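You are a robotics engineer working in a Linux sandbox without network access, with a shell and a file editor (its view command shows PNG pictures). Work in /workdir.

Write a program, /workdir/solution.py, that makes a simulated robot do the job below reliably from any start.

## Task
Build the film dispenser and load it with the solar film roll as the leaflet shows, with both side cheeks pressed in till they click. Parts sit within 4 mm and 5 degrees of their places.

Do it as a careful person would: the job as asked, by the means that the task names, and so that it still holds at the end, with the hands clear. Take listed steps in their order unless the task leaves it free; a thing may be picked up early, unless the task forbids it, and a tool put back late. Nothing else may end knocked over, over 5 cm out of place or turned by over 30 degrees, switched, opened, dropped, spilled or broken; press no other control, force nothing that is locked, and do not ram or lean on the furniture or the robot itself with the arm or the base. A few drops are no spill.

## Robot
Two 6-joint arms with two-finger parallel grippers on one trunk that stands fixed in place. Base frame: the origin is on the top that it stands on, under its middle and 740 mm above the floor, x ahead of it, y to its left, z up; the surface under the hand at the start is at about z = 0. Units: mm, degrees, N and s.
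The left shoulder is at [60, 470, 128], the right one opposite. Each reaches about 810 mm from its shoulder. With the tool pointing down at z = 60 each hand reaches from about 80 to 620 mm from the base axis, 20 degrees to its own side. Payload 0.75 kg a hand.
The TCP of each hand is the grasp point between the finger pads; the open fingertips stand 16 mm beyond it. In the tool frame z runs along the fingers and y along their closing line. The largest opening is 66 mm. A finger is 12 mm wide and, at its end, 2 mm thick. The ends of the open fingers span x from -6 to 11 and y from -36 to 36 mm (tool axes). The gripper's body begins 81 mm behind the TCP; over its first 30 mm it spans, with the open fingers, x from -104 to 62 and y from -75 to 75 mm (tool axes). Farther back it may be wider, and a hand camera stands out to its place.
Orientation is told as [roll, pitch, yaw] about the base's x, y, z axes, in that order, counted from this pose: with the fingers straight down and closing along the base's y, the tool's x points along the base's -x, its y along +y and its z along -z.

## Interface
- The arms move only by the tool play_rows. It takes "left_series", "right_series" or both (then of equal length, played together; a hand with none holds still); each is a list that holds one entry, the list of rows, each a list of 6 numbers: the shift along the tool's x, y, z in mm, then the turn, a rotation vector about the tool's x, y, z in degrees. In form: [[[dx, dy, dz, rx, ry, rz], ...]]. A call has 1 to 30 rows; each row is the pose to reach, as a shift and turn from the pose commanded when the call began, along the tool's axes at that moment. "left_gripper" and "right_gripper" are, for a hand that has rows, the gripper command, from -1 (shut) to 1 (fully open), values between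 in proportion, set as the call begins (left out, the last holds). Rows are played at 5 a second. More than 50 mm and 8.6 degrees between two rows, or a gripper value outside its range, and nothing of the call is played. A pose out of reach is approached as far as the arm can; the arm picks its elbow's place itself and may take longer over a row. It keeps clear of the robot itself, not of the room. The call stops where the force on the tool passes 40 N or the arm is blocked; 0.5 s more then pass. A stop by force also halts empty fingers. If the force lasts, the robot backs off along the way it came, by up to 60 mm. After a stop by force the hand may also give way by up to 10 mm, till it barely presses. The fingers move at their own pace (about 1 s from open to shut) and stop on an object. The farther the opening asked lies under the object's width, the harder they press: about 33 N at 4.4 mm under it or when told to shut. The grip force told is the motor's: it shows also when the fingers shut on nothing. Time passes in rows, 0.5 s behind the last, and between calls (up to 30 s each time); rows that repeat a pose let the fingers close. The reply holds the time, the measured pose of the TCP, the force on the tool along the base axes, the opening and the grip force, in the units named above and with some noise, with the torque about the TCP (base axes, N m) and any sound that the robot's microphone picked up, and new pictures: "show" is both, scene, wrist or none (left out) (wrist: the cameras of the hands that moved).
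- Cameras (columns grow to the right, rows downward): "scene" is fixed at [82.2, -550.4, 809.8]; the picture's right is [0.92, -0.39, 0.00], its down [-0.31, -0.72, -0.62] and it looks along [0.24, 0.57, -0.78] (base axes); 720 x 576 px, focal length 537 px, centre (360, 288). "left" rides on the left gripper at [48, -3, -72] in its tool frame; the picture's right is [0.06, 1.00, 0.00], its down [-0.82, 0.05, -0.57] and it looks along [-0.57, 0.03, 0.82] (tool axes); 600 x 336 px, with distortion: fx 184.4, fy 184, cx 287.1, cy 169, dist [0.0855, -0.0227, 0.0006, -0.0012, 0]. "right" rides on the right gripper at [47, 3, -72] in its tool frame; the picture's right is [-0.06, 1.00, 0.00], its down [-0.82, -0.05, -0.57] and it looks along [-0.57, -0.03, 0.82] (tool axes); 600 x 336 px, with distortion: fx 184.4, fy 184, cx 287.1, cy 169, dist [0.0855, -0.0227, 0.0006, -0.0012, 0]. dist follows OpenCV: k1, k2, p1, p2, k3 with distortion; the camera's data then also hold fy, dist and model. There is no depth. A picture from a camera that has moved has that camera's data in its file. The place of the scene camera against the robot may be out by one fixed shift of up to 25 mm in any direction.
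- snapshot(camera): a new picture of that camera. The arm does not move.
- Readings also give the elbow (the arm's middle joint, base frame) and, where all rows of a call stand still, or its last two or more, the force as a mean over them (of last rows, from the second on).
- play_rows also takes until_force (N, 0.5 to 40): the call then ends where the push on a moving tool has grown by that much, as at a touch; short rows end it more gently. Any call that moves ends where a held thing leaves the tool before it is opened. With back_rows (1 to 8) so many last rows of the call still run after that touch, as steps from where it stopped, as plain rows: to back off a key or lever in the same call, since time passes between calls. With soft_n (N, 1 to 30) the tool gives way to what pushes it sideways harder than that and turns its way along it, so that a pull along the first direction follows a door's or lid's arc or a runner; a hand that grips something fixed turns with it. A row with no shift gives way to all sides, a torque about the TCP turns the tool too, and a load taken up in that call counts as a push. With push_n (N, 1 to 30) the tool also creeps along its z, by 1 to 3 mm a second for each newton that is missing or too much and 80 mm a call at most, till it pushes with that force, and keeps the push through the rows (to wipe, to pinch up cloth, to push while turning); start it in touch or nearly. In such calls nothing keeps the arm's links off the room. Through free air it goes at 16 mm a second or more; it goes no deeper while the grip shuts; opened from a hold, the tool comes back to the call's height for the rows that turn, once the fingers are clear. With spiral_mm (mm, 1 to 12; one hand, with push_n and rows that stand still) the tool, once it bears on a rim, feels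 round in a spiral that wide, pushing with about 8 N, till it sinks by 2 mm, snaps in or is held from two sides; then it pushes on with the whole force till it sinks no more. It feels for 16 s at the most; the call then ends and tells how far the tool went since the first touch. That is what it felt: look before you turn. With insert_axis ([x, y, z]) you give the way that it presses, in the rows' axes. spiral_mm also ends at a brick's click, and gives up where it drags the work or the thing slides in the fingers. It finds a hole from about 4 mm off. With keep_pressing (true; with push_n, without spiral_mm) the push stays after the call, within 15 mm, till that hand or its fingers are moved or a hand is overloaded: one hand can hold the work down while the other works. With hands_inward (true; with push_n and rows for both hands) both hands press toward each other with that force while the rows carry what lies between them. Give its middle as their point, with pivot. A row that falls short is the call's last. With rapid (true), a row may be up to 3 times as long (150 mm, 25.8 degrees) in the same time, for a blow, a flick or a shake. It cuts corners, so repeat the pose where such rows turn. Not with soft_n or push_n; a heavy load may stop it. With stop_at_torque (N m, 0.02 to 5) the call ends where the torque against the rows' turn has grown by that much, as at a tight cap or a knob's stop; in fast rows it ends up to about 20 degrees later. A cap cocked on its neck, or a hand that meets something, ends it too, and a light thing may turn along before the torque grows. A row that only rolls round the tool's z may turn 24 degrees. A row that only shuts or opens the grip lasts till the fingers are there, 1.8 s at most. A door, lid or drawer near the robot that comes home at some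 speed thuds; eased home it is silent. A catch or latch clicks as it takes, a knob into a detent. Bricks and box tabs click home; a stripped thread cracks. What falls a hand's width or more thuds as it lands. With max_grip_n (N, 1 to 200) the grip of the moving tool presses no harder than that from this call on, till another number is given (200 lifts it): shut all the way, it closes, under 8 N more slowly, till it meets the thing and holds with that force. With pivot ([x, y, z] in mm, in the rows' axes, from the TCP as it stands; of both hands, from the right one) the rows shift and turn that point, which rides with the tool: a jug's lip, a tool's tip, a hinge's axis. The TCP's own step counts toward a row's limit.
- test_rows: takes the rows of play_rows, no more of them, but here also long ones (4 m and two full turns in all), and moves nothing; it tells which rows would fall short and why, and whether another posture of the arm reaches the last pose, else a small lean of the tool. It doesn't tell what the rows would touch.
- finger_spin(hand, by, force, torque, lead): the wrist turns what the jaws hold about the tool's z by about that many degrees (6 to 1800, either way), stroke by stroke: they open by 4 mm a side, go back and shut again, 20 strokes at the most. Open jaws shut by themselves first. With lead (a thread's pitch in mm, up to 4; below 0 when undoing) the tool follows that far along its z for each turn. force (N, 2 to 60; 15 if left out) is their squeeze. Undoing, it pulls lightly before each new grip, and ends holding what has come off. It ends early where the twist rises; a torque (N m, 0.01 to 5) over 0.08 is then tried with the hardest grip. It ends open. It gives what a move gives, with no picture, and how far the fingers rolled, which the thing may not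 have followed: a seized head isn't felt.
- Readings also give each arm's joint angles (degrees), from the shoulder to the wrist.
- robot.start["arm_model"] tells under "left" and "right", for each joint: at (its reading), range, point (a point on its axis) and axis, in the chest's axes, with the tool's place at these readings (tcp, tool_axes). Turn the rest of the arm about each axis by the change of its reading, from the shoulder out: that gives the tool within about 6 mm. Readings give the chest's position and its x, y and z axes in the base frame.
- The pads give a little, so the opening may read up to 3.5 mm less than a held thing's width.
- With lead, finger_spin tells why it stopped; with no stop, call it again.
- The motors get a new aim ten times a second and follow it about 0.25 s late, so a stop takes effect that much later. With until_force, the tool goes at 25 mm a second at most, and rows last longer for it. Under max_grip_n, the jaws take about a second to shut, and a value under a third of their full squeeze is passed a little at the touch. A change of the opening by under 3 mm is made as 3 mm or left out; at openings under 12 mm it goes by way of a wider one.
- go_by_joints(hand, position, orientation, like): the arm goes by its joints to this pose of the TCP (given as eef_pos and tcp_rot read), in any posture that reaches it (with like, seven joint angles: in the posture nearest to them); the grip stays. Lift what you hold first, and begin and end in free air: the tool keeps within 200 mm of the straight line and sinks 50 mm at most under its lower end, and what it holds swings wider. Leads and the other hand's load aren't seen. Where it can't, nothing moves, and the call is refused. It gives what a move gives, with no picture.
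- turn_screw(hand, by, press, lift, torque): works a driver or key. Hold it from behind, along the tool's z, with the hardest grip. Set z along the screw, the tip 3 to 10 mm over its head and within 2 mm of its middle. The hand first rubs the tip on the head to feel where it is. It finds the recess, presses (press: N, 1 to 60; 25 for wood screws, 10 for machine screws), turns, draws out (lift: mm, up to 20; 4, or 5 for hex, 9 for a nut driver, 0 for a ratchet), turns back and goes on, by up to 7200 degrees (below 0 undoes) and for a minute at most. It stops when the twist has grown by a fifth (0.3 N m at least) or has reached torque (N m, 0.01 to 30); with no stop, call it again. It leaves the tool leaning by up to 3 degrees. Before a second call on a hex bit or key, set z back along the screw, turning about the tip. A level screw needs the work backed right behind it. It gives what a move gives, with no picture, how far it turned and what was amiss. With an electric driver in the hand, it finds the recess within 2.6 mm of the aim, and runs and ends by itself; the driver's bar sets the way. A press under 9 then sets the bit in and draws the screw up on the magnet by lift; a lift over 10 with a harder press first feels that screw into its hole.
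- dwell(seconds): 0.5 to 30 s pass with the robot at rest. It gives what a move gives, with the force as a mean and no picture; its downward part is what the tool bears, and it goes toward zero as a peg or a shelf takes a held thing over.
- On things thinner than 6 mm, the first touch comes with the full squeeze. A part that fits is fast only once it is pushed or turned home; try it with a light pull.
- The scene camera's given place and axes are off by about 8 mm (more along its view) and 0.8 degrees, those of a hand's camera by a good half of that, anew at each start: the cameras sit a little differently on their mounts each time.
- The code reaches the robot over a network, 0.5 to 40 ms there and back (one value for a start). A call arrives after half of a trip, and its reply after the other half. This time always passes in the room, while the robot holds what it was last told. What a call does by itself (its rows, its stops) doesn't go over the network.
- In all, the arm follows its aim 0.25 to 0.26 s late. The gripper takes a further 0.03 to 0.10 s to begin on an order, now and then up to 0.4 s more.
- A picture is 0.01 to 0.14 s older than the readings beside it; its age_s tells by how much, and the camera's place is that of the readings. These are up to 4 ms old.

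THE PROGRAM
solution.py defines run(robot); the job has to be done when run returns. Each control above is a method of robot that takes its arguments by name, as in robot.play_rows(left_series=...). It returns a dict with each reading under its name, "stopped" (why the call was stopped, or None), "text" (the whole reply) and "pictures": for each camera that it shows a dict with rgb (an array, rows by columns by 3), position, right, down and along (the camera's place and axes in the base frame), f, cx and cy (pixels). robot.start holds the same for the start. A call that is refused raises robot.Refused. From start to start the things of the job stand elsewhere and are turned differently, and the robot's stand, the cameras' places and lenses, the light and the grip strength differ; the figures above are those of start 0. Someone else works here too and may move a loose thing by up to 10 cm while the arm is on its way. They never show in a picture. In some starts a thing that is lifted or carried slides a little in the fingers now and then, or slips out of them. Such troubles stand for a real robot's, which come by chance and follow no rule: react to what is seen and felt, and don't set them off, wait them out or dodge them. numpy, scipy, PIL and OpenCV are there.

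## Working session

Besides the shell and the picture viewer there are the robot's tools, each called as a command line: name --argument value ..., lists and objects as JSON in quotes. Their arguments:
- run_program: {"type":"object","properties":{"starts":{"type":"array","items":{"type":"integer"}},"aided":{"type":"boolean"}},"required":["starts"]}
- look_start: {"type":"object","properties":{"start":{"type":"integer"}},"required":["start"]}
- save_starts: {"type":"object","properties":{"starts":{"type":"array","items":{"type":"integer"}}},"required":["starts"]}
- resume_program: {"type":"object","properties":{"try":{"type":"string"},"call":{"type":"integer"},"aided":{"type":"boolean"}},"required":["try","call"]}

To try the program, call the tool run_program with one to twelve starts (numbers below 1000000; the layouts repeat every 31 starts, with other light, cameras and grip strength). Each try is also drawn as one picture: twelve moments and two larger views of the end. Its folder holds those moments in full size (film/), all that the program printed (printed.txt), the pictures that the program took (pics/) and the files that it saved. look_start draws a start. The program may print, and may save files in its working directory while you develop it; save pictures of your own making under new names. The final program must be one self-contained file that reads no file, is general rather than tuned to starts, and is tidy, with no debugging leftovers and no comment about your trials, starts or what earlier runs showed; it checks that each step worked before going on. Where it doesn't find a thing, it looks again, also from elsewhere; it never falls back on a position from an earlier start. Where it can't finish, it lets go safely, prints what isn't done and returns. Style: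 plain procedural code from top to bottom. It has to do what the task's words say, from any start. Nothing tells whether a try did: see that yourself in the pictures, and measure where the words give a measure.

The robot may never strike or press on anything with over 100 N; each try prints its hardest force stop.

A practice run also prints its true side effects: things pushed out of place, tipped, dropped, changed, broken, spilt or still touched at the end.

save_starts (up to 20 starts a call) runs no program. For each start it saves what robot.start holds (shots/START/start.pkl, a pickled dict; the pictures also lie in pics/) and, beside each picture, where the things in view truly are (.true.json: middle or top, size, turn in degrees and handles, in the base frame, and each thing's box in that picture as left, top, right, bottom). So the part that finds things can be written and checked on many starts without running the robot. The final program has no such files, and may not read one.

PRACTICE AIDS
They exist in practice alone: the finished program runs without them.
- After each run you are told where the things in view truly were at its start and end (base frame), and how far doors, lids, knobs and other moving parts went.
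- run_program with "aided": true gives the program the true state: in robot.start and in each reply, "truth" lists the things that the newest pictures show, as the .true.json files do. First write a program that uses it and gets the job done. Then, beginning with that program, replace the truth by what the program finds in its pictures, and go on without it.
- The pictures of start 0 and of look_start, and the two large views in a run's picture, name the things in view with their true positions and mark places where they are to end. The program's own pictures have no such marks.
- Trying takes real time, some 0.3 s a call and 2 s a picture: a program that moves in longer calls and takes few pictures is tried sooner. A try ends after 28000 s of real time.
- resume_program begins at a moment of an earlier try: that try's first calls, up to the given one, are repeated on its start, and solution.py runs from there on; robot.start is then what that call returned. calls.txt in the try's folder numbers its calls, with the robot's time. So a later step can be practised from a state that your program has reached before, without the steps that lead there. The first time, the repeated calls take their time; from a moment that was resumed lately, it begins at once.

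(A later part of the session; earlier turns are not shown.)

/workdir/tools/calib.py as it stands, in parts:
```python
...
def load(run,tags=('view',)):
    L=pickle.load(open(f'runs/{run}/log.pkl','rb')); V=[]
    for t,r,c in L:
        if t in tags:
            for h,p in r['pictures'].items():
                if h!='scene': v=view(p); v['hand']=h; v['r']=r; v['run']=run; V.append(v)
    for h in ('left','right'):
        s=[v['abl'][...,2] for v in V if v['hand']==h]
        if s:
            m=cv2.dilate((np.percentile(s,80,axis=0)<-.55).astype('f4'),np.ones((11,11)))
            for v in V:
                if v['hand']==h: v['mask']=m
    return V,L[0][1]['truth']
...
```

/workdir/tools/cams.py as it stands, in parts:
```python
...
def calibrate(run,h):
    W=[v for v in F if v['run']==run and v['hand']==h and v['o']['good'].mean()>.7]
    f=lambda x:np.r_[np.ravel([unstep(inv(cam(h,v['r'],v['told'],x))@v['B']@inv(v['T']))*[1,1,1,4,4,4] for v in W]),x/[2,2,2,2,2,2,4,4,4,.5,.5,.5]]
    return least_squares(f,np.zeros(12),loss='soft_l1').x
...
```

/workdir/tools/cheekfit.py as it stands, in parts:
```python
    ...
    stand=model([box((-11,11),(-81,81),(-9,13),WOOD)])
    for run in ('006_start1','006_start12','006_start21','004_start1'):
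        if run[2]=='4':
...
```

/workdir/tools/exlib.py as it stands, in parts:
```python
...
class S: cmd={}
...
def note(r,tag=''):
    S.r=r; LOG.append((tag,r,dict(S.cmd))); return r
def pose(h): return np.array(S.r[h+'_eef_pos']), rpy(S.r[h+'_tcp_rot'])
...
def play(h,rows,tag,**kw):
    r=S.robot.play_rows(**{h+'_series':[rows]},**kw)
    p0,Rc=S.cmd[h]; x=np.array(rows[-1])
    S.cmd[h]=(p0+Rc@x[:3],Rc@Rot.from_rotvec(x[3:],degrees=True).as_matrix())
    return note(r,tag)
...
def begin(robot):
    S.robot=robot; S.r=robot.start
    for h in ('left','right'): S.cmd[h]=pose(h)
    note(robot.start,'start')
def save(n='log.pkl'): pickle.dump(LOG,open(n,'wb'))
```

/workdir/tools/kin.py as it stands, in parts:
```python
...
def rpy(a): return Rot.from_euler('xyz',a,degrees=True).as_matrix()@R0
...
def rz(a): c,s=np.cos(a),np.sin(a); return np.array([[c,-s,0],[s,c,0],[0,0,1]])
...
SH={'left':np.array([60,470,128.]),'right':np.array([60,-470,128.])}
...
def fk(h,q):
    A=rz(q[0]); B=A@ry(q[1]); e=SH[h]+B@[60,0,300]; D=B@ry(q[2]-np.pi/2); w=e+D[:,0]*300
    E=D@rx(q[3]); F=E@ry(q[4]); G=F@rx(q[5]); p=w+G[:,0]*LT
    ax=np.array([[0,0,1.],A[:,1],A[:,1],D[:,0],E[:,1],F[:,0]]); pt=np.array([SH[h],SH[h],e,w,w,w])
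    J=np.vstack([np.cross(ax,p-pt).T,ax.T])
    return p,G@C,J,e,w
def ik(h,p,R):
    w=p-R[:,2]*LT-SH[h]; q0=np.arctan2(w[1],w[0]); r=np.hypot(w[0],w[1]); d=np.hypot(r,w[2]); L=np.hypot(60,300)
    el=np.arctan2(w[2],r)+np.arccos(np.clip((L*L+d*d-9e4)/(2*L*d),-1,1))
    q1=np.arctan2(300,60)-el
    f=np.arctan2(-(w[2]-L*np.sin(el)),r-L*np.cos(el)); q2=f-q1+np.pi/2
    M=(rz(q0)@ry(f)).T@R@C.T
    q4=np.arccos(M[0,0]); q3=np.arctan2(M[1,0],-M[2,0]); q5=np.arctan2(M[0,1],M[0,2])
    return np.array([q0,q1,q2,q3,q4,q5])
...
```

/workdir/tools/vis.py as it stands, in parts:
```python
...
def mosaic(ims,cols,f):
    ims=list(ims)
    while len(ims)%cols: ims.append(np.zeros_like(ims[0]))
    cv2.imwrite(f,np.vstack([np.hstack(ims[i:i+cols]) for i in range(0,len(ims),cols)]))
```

View /workdir/view/c.png

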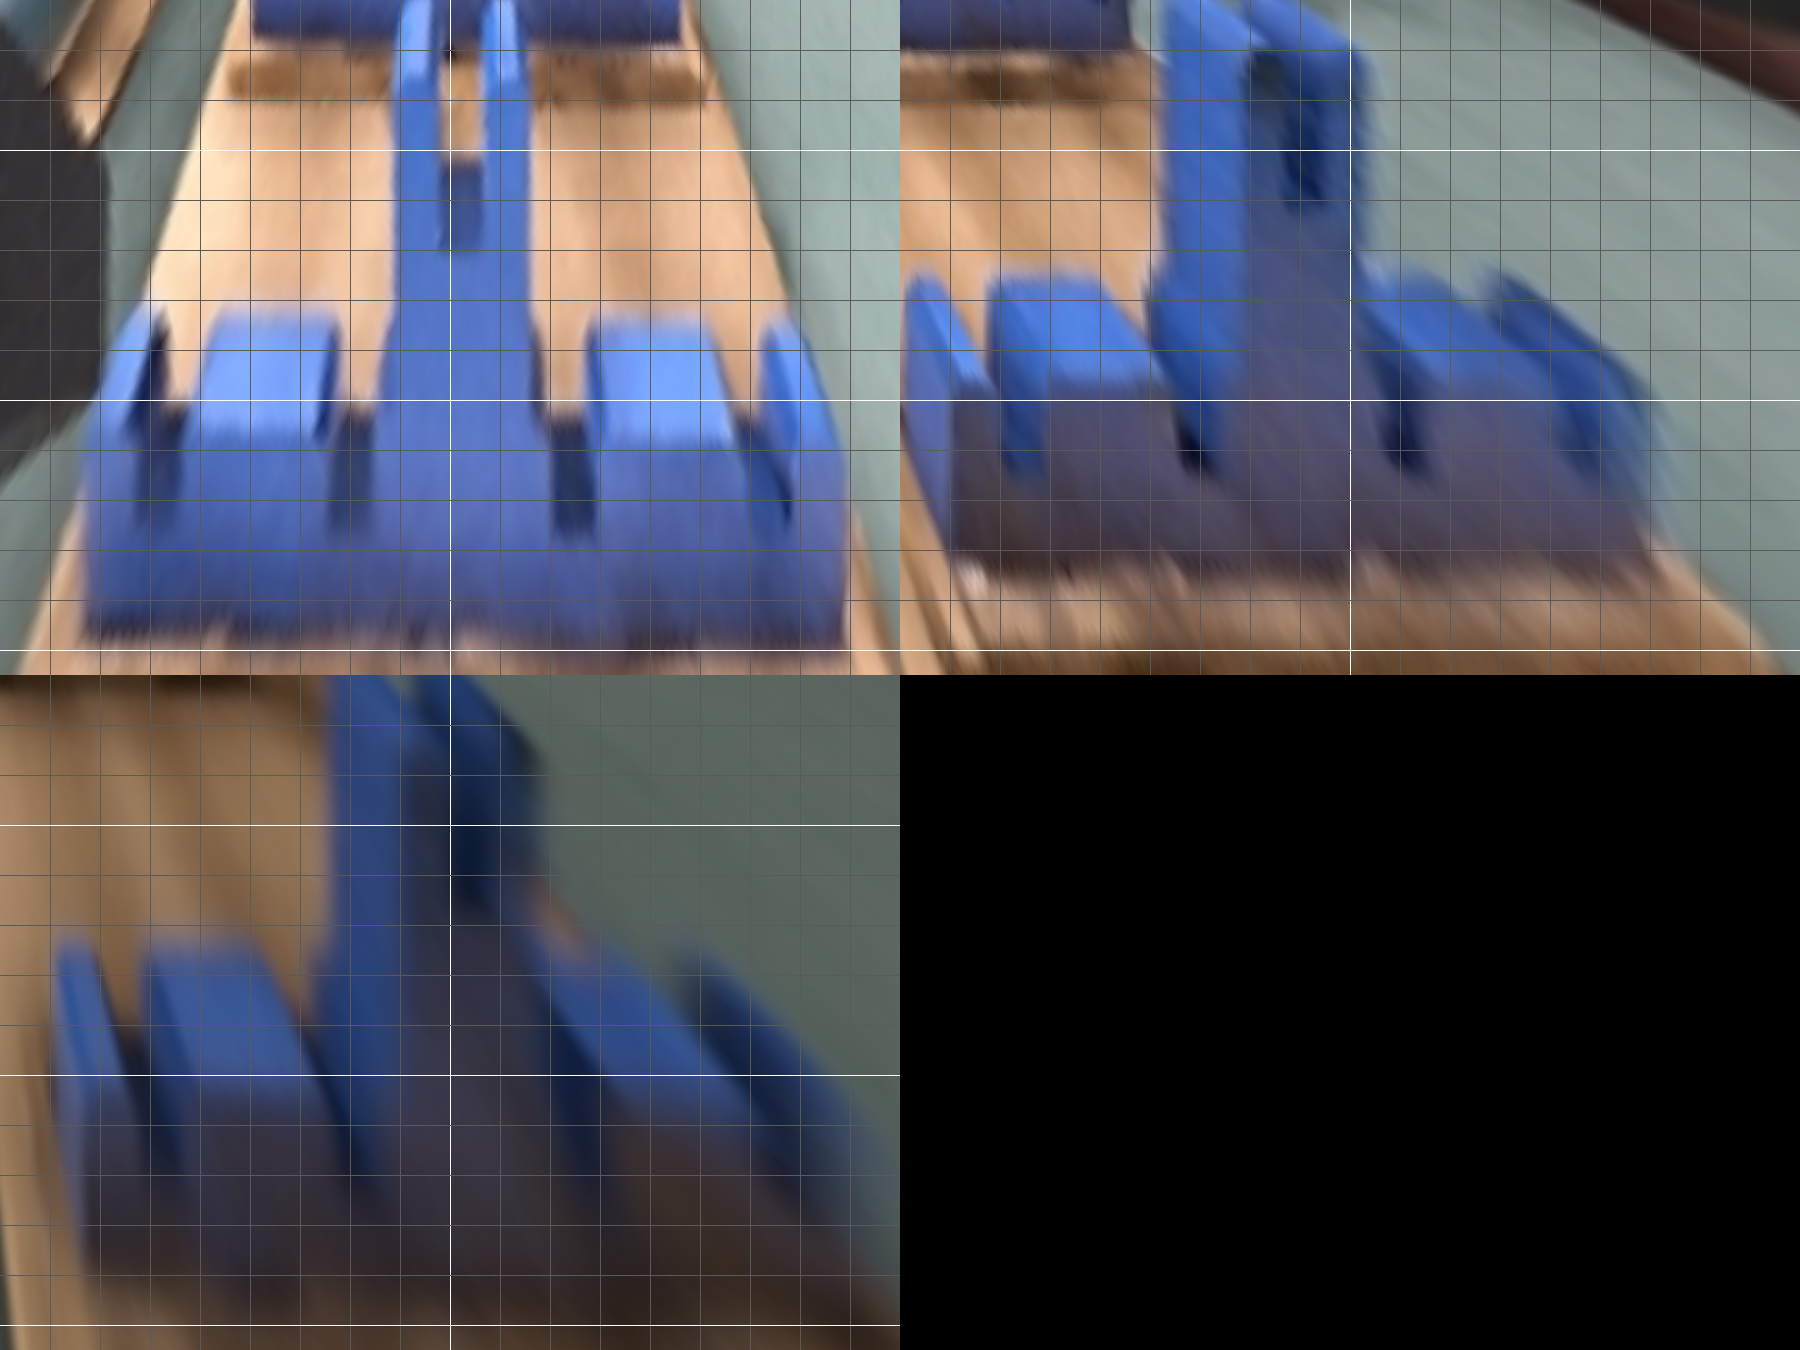

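```bash
cd /workdir; sed -i 's/for t,r,c in L:/for t,r,*c in L:/' tools/calib.py; python3 tools/cheekfit.py | tail -3; python3 - <<'E'
import sys; sys.path.insert(0,'tools')
from cams import *
X={h:calibrate('006_start1',h).round(2).tolist() for h in ('left','right')}; print(X)
open('tools/x1.py','w').write('X='+repr(X)+'\n')
E
cat > tools/exlib2.py <<'E'
def band(h,q):
    _,_,_,e,w=fk(h,q); u=np.array([np.cos(q[0]),np.sin(q[0]),0]); g1=(w-SH[h])@u/400; g2=(w-e)@u/300
    hi=np.array([.11,.22-.34*g1,-.04*g2,.14,.18,.2]); lo=np.array([-.11,.3-1.93*g1,-.93*g2,-.14,-.18,-.2])
    return np.radians(hi+lo)/2,np.radians(hi-lo)/2*.86
def true(h):
    q=ik(h,*pose(h)); return fk(h,q+np.radians(X[h][:6]))[:2]
def go(h,p,R,tag='',show='none',step=30,joint=False,push=0,**kw):
    q0=ik(h,*pose(h)); off=np.radians(X[h][:6]); q1=ik(h,np.array(p,float),R)-off; p0,R0_=true(h)
    w=Rot.from_matrix(R0_.T@R).as_rotvec()
    n=int(max(1,np.ceil(np.linalg.norm(p-p0)/step),np.ceil(np.degrees(np.abs(q1-q0).sum() if joint else np.linalg.norm(w))/6.5)))
    Q=[q0+(q1-q0)*(i+1)/n if joint else ik(h,p0+(p-p0)*(i+1)/n,R0_@Rot.from_rotvec(w*(i+1)/n).as_matrix())-off for i in range(n)]
    lag=ik(h,*S.cmd[h])-q0; prev=q0; P=[]
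    for q in Q:
        mid,half=band(h,q); lag=np.clip(lag+np.clip((q-prev)*8,-.1,.1),mid-half,mid+half) if len(P) or not push else lag; prev=q; P.append(fk(h,q+lag)[:2])
    P+=[P[-1]]*2
    while P:
        pc,Rc=S.cmd[h]; rows=[list(map(float,np.r_[Rc.T@(a-pc),Rot.from_matrix(Rc.T@b).as_rotvec(degrees=True)])) for a,b in P[:30]]; P=P[30:]
        r=play(h,rows,tag,show='none' if P else show,**kw)
    a,b=true(h)
    print(tag,h,'t',r['time'],'err',np.round(a-p,1),np.round(Rot.from_matrix(b@R.T).as_rotvec(degrees=True),1),'F',r.get(h+'_mean force'),'w',r[h+'_gripper_width'],r[h+'_finger_force'],'stop',r['stopped'],[l for l in r['text'].split('\n') if 'sound' in l or 'heard' in l])
    return r
def grip(h,w,show='none',tag='grip',**kw):
    r=play(h,[[0]*6]*5,tag,show=show,**{h+'_gripper':w/33-1},**kw); print(tag,r[h+'_gripper_width'],r[h+'_finger_force'],r['stopped'])
def push(h,d,tag='push',show='none'):
    pc,Rc=S.cmd[h]; x=list(map(float,np.r_[Rc.T@np.array(d,float),0,0,0])); r=play(h,[x]*3,tag,show=show)
    print(tag,np.round(true(h)[0],1),'F',r.get(h+'_mean force'),r['stopped'],[l for l in r['text'].split('\n') if not l.startswith(('left','right','chest','time'))])
def snap(h,tag): note(S.robot.snapshot(camera=h),tag)
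E
(cat tools/kin.py tools/exlib.py tools/x1.py tools/exlib2.py) > solution.py; cat >> solution.py <<'E'
def run(robot):
    begin(robot)
    try:
        R=rpy([0,0,90])
        go('right',[455,-325,200],R,'above','wrist',joint=True,right_gripper=0.5)
        go('right',[455,-325,150],R,'above','wrist')
        go('right',[455,-325,90],R,'down',step=15)
        go('right',[455,-325,90],R,'down','wrist')
        grip('right',0,'wrist')
        go('right',[455,-325,120],R,'lift','wrist',step=10)
        go('right',[455,-325,230],R,'lift','wrist')
        go('left',[300,250,130],rpy([0,-20,-90]),'obs',joint=True)
        go('right',[300,-30,170],rpy([0,0,90]),'show','wrist',joint=True)
        for p,a in (([300,130,130],[0,-35,-90]),([300,110,100],[0,-35,-90]),([380,120,110],[0,-35,-115]),([220,120,150],[0,-45,-65]),([300,110,190],[0,-55,-90])):
            go('left',p,rpy(a),'obs','wrist')
        for y in (45,0,-45,-90):
            go('right',[300,-70,190],rpy([0,0,y]),'show','wrist',joint=True); snap('left','obs')
        go('left',[330,-0+60,130],rpy([0,10,-90]),'obs') if 0 else None
        go('left',[330,150,160],rpy([0,0,-90]),'obs')
        c=np.array([369,-68,0])+rz(np.radians(-86))@[128.3,2.6,0]; R=rpy([0,0,94])
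        go('right',c+[0,0,160],R,'over','wrist',joint=True)
        go('left',[370,20,130],rpy([0,0,-90]),'obs','wrist')
        go('right',c+[0,0,110],R,'over',step=15)
        go('right',c+[0,0,110],R,'over','wrist'); snap('left','obs')
        for z in (104,99,95): go('right',c+[0,0,z],R,'in')
        snap('right','in');snap('left','obs')
        for i in range(10): push('right',[0,0,-3])
        snap('right','in');snap('left','obs')
        print(S.r['text'])
    finally:
        save()
E
```

```text
48 [0.85 0.3 ] {'t': 4.95, 'ch': 2.6, 'co': 2.52, 'cv': 4.42, 'nb': 30.45, 'n1': 22.11, 'n2': 60.3, 'nw': 4.78, 'z1': 45.8, 'z2': 54.39, 'tw': 13.52, 'sb': 84.77, 'lt': 50.2, 'sw': 4.62, 'top': 120.0}
sd [0.06 0.23 0.24 0.32 0.82 0.1  0.12 0.08 1.27 1.4  0.07 0.46 0.54 0.07 0.01]
[-0.38  0.1  -1.41 -0.01 -0.02  0.09]
{'left': [-0.6, 0.78, -1.16, 2.32, 1.71, 2.35, -5.54, 1.97, 4.74, -0.38, -0.3, 0.1], 'right': [0.85, -0.88, 1.94, -0.9, -3.2, 2.11, -1.32, -0.56, 6.62, -0.08, -0.82, 0.09]}
```

run_program --starts '[1]' --aided true

```text
start 1: the program crashed; ended at 42 s after 17 calls; force stops 0; side effects: fd cheek0 is still touched; picture: runs/007_start1/film.png
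truly, at the start (base frame, mm): dispenser base middle [369.0, -68.0, 12.0], turned -86.0 degrees; carrying roller middle [151.0, 168.0, 11.0], turned -116.0 degrees; guide roller middle [363.0, 250.0, 20.0], turned -90.0 degrees; brake roller middle [418.0, 250.0, 20.0], turned -90.0 degrees; carrying roller middle [581.0, 291.0, 11.0], turned -104.0 degrees; solar film roll middle [295.0, -380.0, 36.0], turned -90.0 degrees; side cheek middle [455.0, -325.0, 69.0], turned -90.0 degrees; side cheek middle [455.0, -395.0, 69.0], turned -90.0 degrees; dispenser leaflet middle [667.0, -77.0, 133.0], turned -88.0 degrees
truly, at the end (base frame, mm): dispenser base middle [369.0, -68.0, 12.0], turned -86.0 degrees; carrying roller middle [151.0, 168.0, 11.0], turned -116.0 degrees; guide roller middle [363.0, 250.0, 20.0], turned -90.0 degrees; brake roller middle [418.0, 250.0, 20.0], turned -90.0 degrees; carrying roller middle [581.0, 291.0, 11.0], turned -104.0 degrees; solar film roll middle [295.0, -380.0, 36.0], turned -90.0 degrees; side cheek middle [300.0, -67.0, 171.0], turned -135.0 degrees; side cheek middle [455.0, -395.0, 69.0], turned -90.0 degrees; dispenser leaflet middle [667.0, -77.0, 133.0], turned -88.0 degrees
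above right t 6.0 err [1.3 0.2 7.8] [ 1.1 -1.1  0. ] F [3.72, 1.26, 0.52] w 50.0 0.1 stop None []
above right t 7.3 err [ 1.  -0.   6.1] [ 0.9 -0.8 -0. ] F [0.06, -0.04, 2.11] w 50.0 0.0 stop None []
down right t 9.2 err [3.1 1.1 6.9] [ 1.  -0.9 -0.1] F [0.26, -0.02, 2.09] w 50.0 0.0 stop None []
down right t 10.3 err [2.3 0.9 4.9] [ 0.9 -0.5 -0.1] F [-0.71, -0.68, 0.79] w 50.0 0.0 stop None []
grip 26.2 30.3 None
lift right t 13.8 err [1.9 1.2 4.9] [ 0.8 -0.5 -0.1] F [1.48, 0.58, -4.21] w 26.2 30.6 stop None []
lift right t 15.5 err [-0.1 -0.1  3.9] [ 0.7 -0.5  0. ] F [-2.1, -0.58, -3.48] w 26.2 29.6 stop None []
obs left t 25.0 err [ 1.7 -1.3  5.1] [-0.6 -0.8 -0.2] F [4.66, -2.84, 0.6] w 65.9 0.1 stop None []
show right t 29.7 err [-0.7  2.2  8.7] [ 1.  -0.7  0.2] F [-4.37, -7.14, -2.88] w 26.2 30.2 stop None []
obs left t 31.4 err [ 0.  -0.4  4.7] [-0.4 -0.8 -0.3] F [-3.53, 3.51, -0.13] w 65.9 0.1 stop None []
obs left t 32.8 err [ 1.2 -0.7  5.9] [-0.5 -0.9 -0. ] F [-3.17, 3.15, 0.01] w 65.9 0.1 stop None []
obs left t 34.5 err [ 1.1 -1.6  7.9] [-0.3 -1.   0. ] F [-4.83, 3.28, -0.5] w 65.9 0.0 stop None []
obs left t 37.0 err [ 1.1 -2.   5.1] [-0.4 -0.8  0.3] F [2.05, -4.65, 0.37] w 65.9 0.0 stop None []
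obs left t 39.0 err [-0.5  1.2  6.3] [-0.6 -1.1 -0.2] F [-3.33, 2.65, -0.35] w 65.9 0.0 stop None []
show right t 41.9 err [-0.9  1.2  6.4] [ 0.8 -0.7  0.1] F [4.81, 7.27, 0.57] w 26.2 29.6 stop None []
Traceback (most recent call last):
  File "solution.py", line 108, in run
    go('right',[300,-70,190],rpy([0,0,y]),'show','wrist',joint=True); snap('left','obs')
    ~~^^^^^^^^^^^^^^^^^^^^^^^^^^^^^^^^^^^^^^^^^^^^^^^^^^^^^^^^^^^^^^
  File "solution.py", line 72, in go
    q0=ik(h,*pose(h)); off=np.radians(X[h][:6]); q1=ik(h,np.array(p,float),R)-off; p0,R0_=true(h)
             ~~~~^^^
  File "solution.py", line 36, in pose
    def pose(h): return np.array(S.r[h+'_eef_pos']), rpy(S.r[h+'_tcp_rot'])
                                 ~~~^^^^^^^^^^^^^^
KeyError: 'right_eef_pos'
```

```bash
cd /workdir; python3 - <<'E'
s=open('tools/exlib2.py').read()
s=s.replace("def snap(h,tag): note(S.robot.snapshot(camera=h),tag)","""def snap(h,tag):
    r=S.robot.snapshot(camera=h); note({**S.r,**r},tag)
def begin2(robot):
    begin(robot)
    for h in SH:
        q=ik(h,*pose(h)); S.cmd[h]=fk(h,q+band(h,q)[0])[:2]""")
open('tools/exlib2.py','w').write(s)
t=open('solution.py').read(); t=t[t.index('def run(robot)'):].replace('begin(robot)','begin2(robot); print(robot.snapshot(camera="left")["text"])')
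open('solution.py','w').write(''.join(open('tools/'+f).read() for f in ('kin.py','exlib.py','x1.py','exlib2.py'))+t)
E
```

```text
(no output)
```

run_program --starts '[1]' --aided true

```text
start 1: the program ran to its end; ended at 81 s after 48 calls; force stops 0; side effects: fd cheek0 is still touched; picture: runs/008_start1/film.png
truly, at the start (base frame, mm): dispenser base middle [369.0, -68.0, 12.0], turned -86.0 degrees; carrying roller middle [151.0, 168.0, 11.0], turned -116.0 degrees; guide roller middle [363.0, 250.0, 20.0], turned -90.0 degrees; brake roller middle [418.0, 250.0, 20.0], turned -90.0 degrees; carrying roller middle [581.0, 291.0, 11.0], turned -104.0 degrees; solar film roll middle [295.0, -380.0, 36.0], turned -90.0 degrees; side cheek middle [455.0, -325.0, 69.0], turned -90.0 degrees; side cheek middle [455.0, -395.0, 69.0], turned -90.0 degrees; dispenser leaflet middle [667.0, -77.0, 133.0], turned -88.0 degrees
truly, at the end (base frame, mm): dispenser base middle [369.0, -68.0, 12.0], turned -86.0 degrees; carrying roller middle [151.0, 168.0, 11.0], turned -116.0 degrees; guide roller middle [363.0, 250.0, 20.0], turned -90.0 degrees; brake roller middle [418.0, 250.0, 20.0], turned -90.0 degrees; carrying roller middle [581.0, 291.0, 11.0], turned -104.0 degrees; solar film roll middle [295.0, -380.0, 36.0], turned -90.0 degrees; side cheek middle [394.0, -184.0, 83.0], turned -88.0 degrees; side cheek middle [455.0, -395.0, 69.0], turned -90.0 degrees; dispenser leaflet middle [667.0, -77.0, 133.0], turned -88.0 degrees
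 25.0 err [-0.1 -0.2 -2.3] [ 0.5  0.4 -0.2] F [4.6, -3.34, 0.53] w 65.9 0.0 stop None []
show right t 29.7 err [-1.7  0.4 -3.2] [-0.3  0.5  0.3] F [-4.45, -6.98, -2.76] w 26.2 30.1 stop None []
obs left t 31.6 err [-0.8  0.3 -3.9] [ 0.3  0.1 -0.1] F [-2.93, 3.12, -0.16] w 65.9 0.1 stop None []
obs left t 32.9 err [-1.   1.9 -3.9] [ 0.5  0.2 -0.3] F [-3.07, 3.67, 0.2] w 65.9 0.0 stop None []
obs left t 34.7 err [-0.4  0.8 -3.3] [ 0.7  0.2 -0. ] F [-5.04, 2.84, -0.11] w 65.9 0.1 stop None []
obs left t 37.2 err [-0.3 -0.3 -3.3] [0.4 0.5 0.1] F [2.26, -4.56, 0.17] w 65.9 0.1 stop None []
obs left t 39.1 err [-1.2  1.9 -4.3] [0.7 0.2 0.3] F [-3.77, 2.83, -0.07] w 65.9 0.1 stop None []
show right t 42.3 err [-0.  -0.  -3.7] [-0.4  0.2  0.3] F [4.55, 7.94, 0.73] w 26.2 30.0 stop None []
show right t 44.8 err [0.7 0.3 0.1] [-0.   0.2  0.2] F [-0.41, 0.04, -3.66] w 26.2 29.5 stop None []
show right t 47.4 err [ 1.1 -0.1 -2.4] [-0.1 -0.1  0.1] F [4.38, 6.94, 1.18] w 26.2 30.1 stop None []
show right t 49.9 err [0.1 0.6 0.3] [ 0.1  0.2 -0.1] F [1.61, 2.15, -2.39] w 26.2 30.7 stop None []
obs left t 52.6 err [ 0.9  1.3 -2.5] [0.2 0.1 0.1] F [-3.97, 4.72, -2.06] w 65.9 0.1 stop None []
over right t 62.0 err [-0.1 -0.1 -2.9] [-0.5  0.4 -0.2] F [5.98, 5.53, -0.07] w 26.2 30.3 stop None []
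obs left t 64.0 err [-1.1  0.2 -2.5] [0.3 0.4 0.2] F [-5.59, 7.93, -2.15] w 65.9 0.0 stop None []
over right t 65.7 err [ 4.3  3.7 13.7] [ 2.2 -1.3 -0.8] F [1.02, -1.03, 16.26] w 26.2 30.1 stop None []
over right t 66.8 err [ 4.   3.4 13.2] [ 2.2 -1.2 -0.8] F [1.75, 0.58, 16.52] w 26.2 29.7 stop None []
in right t 68.0 err [ 4.9  4.5 15.9] [ 2.6 -1.4 -0.9] F [0.72, -1.52, 18.98] w 26.2 29.4 stop None []
in right t 69.1 err [ 6.1  5.3 17.3] [ 2.8 -1.6 -1. ] F [0.91, -1.95, 20.81] w 26.2 30.1 stop None []
in right t 70.2 err [ 6.6  5.9 19. ] [ 3.  -1.9 -1.2] F [0.8, -1.59, 21.65] w 26.2 30.2 stop None []
push [ 387.3 -190.1  112.4] F [1.04, -1.51, 23.25] None []
push [ 387.8 -189.6  111.2] F [0.28, -2.72, 24.0] None []
push [ 388.1 -189.6  109.5] F [0.22, -2.31, 24.26] None []
push [ 388.8 -189.1  108.5] F [0.31, -2.94, 25.68] None []
push [ 389.2 -188.7  107.2] F [-0.1, -2.65, 26.74] None []
push [ 390.2 -188.1  106. ] F [0.16, -3.54, 28.83] None []
push [ 391.  -187.8  105. ] F [-0.48, -3.74, 31.4] None []
push [ 391.8 -187.1  103.6] F [1.63, -2.48, 34.4] None []
push [ 392.4 -187.2  102.9] F [0.38, -4.12, 33.92] None []
push [ 393.3 -186.2  101.7] F [-0.5, -4.07, 37.15] None []
taken
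```

```bash
cd /workdir; cat > tools/show.py <<'E'
import sys,pickle; sys.path.insert(0,'tools')
from vis import *
run,cols,sc=sys.argv[1],int(sys.argv[2]),float(sys.argv[3])
L=pickle.load(open(f'runs/{run}/log.pkl','rb'))
V=[(x[0],h,p['rgb']) for x in L for h,p in x[1]['pictures'].items() if h!='scene']
if len(sys.argv)==4: print([(i,v[0],v[1][0]) for i,v in enumerate(V)]); sys.exit()
ims=[]
for i in map(int,sys.argv[4:]):
    im=cv2.resize((255*(V[i][2][::-1,::-1,::-1]/255.)**.8).astype('uint8'),None,fx=sc,fy=sc,interpolation=cv2.INTER_CUBIC); cv2.putText(im,f'{i} {V[i][0]} {V[i][1]}',(5,15),0,.5,(0,0,255)); ims.append(im)
mosaic(ims,cols,'view/c.png')
E
python3 tools/show.py 008_start1 2 1; python3 tools/show.py 008_start1 3 1.1 5 6 8 10 11 13 15 17 21 23 25 26; head -c 1500 runs/008_start1/printed.txt
```

```text
[(0, 'start', 'r'), (1, 'start', 'l'), (2, 'above', 'r'), (3, 'above', 'r'), (4, 'down', 'r'), (5, 'grip', 'r'), (6, 'lift', 'r'), (7, 'lift', 'r'), (8, 'show', 'r'), (9, 'obs', 'l'), (10, 'obs', 'l'), (11, 'obs', 'l'), (12, 'obs', 'l'), (13, 'obs', 'l'), (14, 'show', 'r'), (15, 'obs', 'l'), (16, 'show', 'r'), (17, 'obs', 'l'), (18, 'show', 'r'), (19, 'obs', 'l'), (20, 'show', 'r'), (21, 'obs', 'l'), (22, 'over', 'r'), (23, 'obs', 'l'), (24, 'over', 'r'), (25, 'obs', 'l'), (26, 'in', 'r'), (27, 'obs', 'l'), (28, 'in', 'r'), (29, 'obs', 'l')]
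taken
above right t 6.0 err [ 0.9  0.3 -0.6] [-0.3 -0.2  0. ] F [4.29, 1.45, 0.67] w 50.0 0.1 stop None []
above right t 7.3 err [-0.4 -0.5 -1.4] [-0.3 -0.1  0.2] F [-0.4, 0.08, 2.08] w 50.0 0.0 stop None []
down right t 9.0 err [ 0.8  0.  -1.3] [-0.3  0.3  0.1] F [0.17, 0.28, 2.07] w 50.0 0.0 stop None []
down right t 10.2 err [-0.1  0.6 -3. ] [-0.1  0.4  0.1] F [6.47, 2.27, -0.89] w 50.0 0.0 stop None []
grip 26.2 30.3 None
lift right t 13.8 err [-0.6 -0.3 -3.9] [-0.3  0.5 -0. ] F [1.32, 0.77, -4.32] w 26.2 30.5 stop None []
lift right t 15.5 err [-0.8 -0.9 -3.9] [-0.3  0.5 -0. ] F [0.07, 0.33, -3.02] w 26.2 29.9 stop None []
obs left t 25.0 err [-0.1 -0.2 -2.3] [ 0.5  0.4 -0.2] F [4.6, -3.34, 0.53] w 65.9 0.0 stop None []
show right t 29.7 err [-1.7  0.4 -3.2] [-0.3  0.5  0.3] F [-4.45, -6.98, -2.76] w 26.2 30.1 stop None []
obs left t 31.6 err [-0.8  0.3 -3.9] [ 0.3  0.1 -0.1] F [-2.93, 3.12, -0.16] w 65.9 0.1 stop None []
obs left t 32.9 err [-1.   1.9 -3.9] [ 0.5  0.2 -0.3] F [-3.07, 3.67, 0.2] w 65.9 0.0 stop None []
obs left t 34.7 err [-0.4  0.8 -3.3] [ 0.7  0.2 -0. ] F [-5.04, 2.84, -0.11] w 65.9 0.1 stop None []
obs left t 37.2 err [-0.3 -0.3 -3.3] [0.4 0.5 0.1] F [2.26, -4.56, 0.17] w 65.9 0.1 stop None []
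obs left t 39.1 err [-1.2  1.9 -4.3] [0.7 0.2 0.3] F [-3.77, 2.83, -0.07] w 65.9 0.1 stop None []
show right t 42.3 err [-0.  -0.  -3.7] [-0.4  0.2  0.3] F [4.55, 7.94, 0.73] w 26.2 30.0 stop None []
show right t 44.8 err [0.7 0.3 0.1] [-0.   0.2  0.2] F [-0.41,
```

View /workdir/view/c.png

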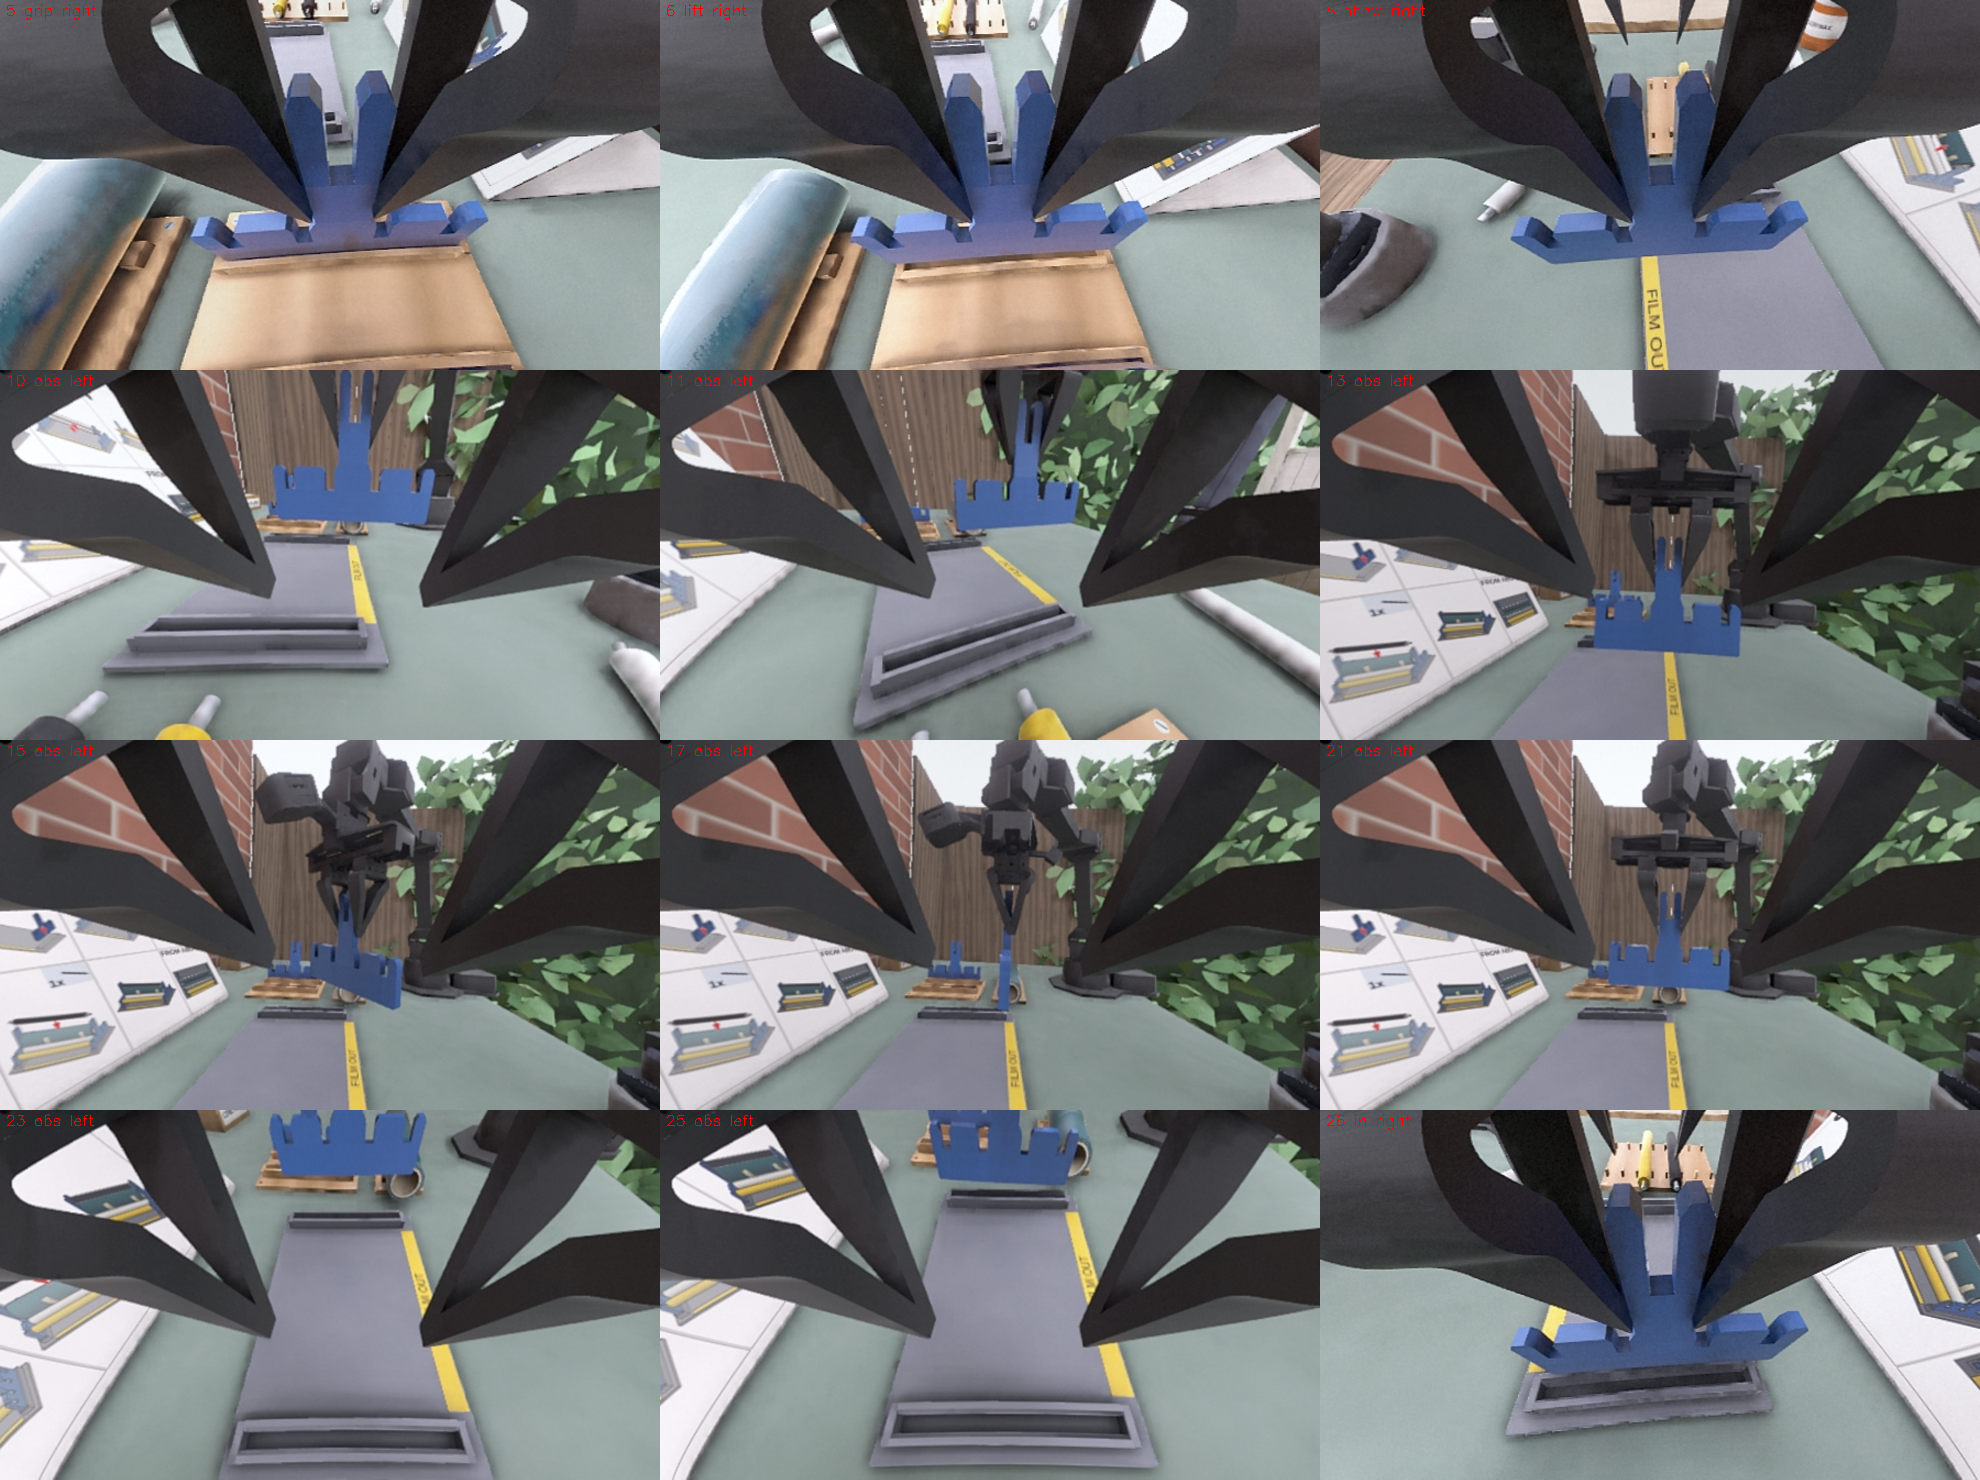

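```bash
cd /workdir; ls; ls tools runs; wc -l tools/*.py
```

```text
pics
runs
shots
solution.py
start0
tools
view
runs:
002_start1
004_start1
005_start1
005_start2
006_start1
006_start12
006_start21
007_start1
008_start1

tools:
an1.py
an2.py
an3.py
calib.py
cams.py
cheekfit.py
col.py
crop.py
exlib.py
exlib2.py
fing.py
grid.py
kin.py
mont.py
rect.py
show.py
tab.py
vis.py
x1.py
   18 tools/an1.py
   26 tools/an2.py
   37 tools/an3.py
   54 tools/calib.py
   30 tools/cams.py
   32 tools/cheekfit.py
   24 tools/col.py
    5 tools/crop.py
   36 tools/exlib.py
   32 tools/exlib2.py
    6 tools/fing.py
   14 tools/grid.py
   27 tools/kin.py
   10 tools/mont.py
   10 tools/rect.py
   10 tools/show.py
    7 tools/tab.py
  151 tools/vis.py
    1 tools/x1.py
  530 total
```

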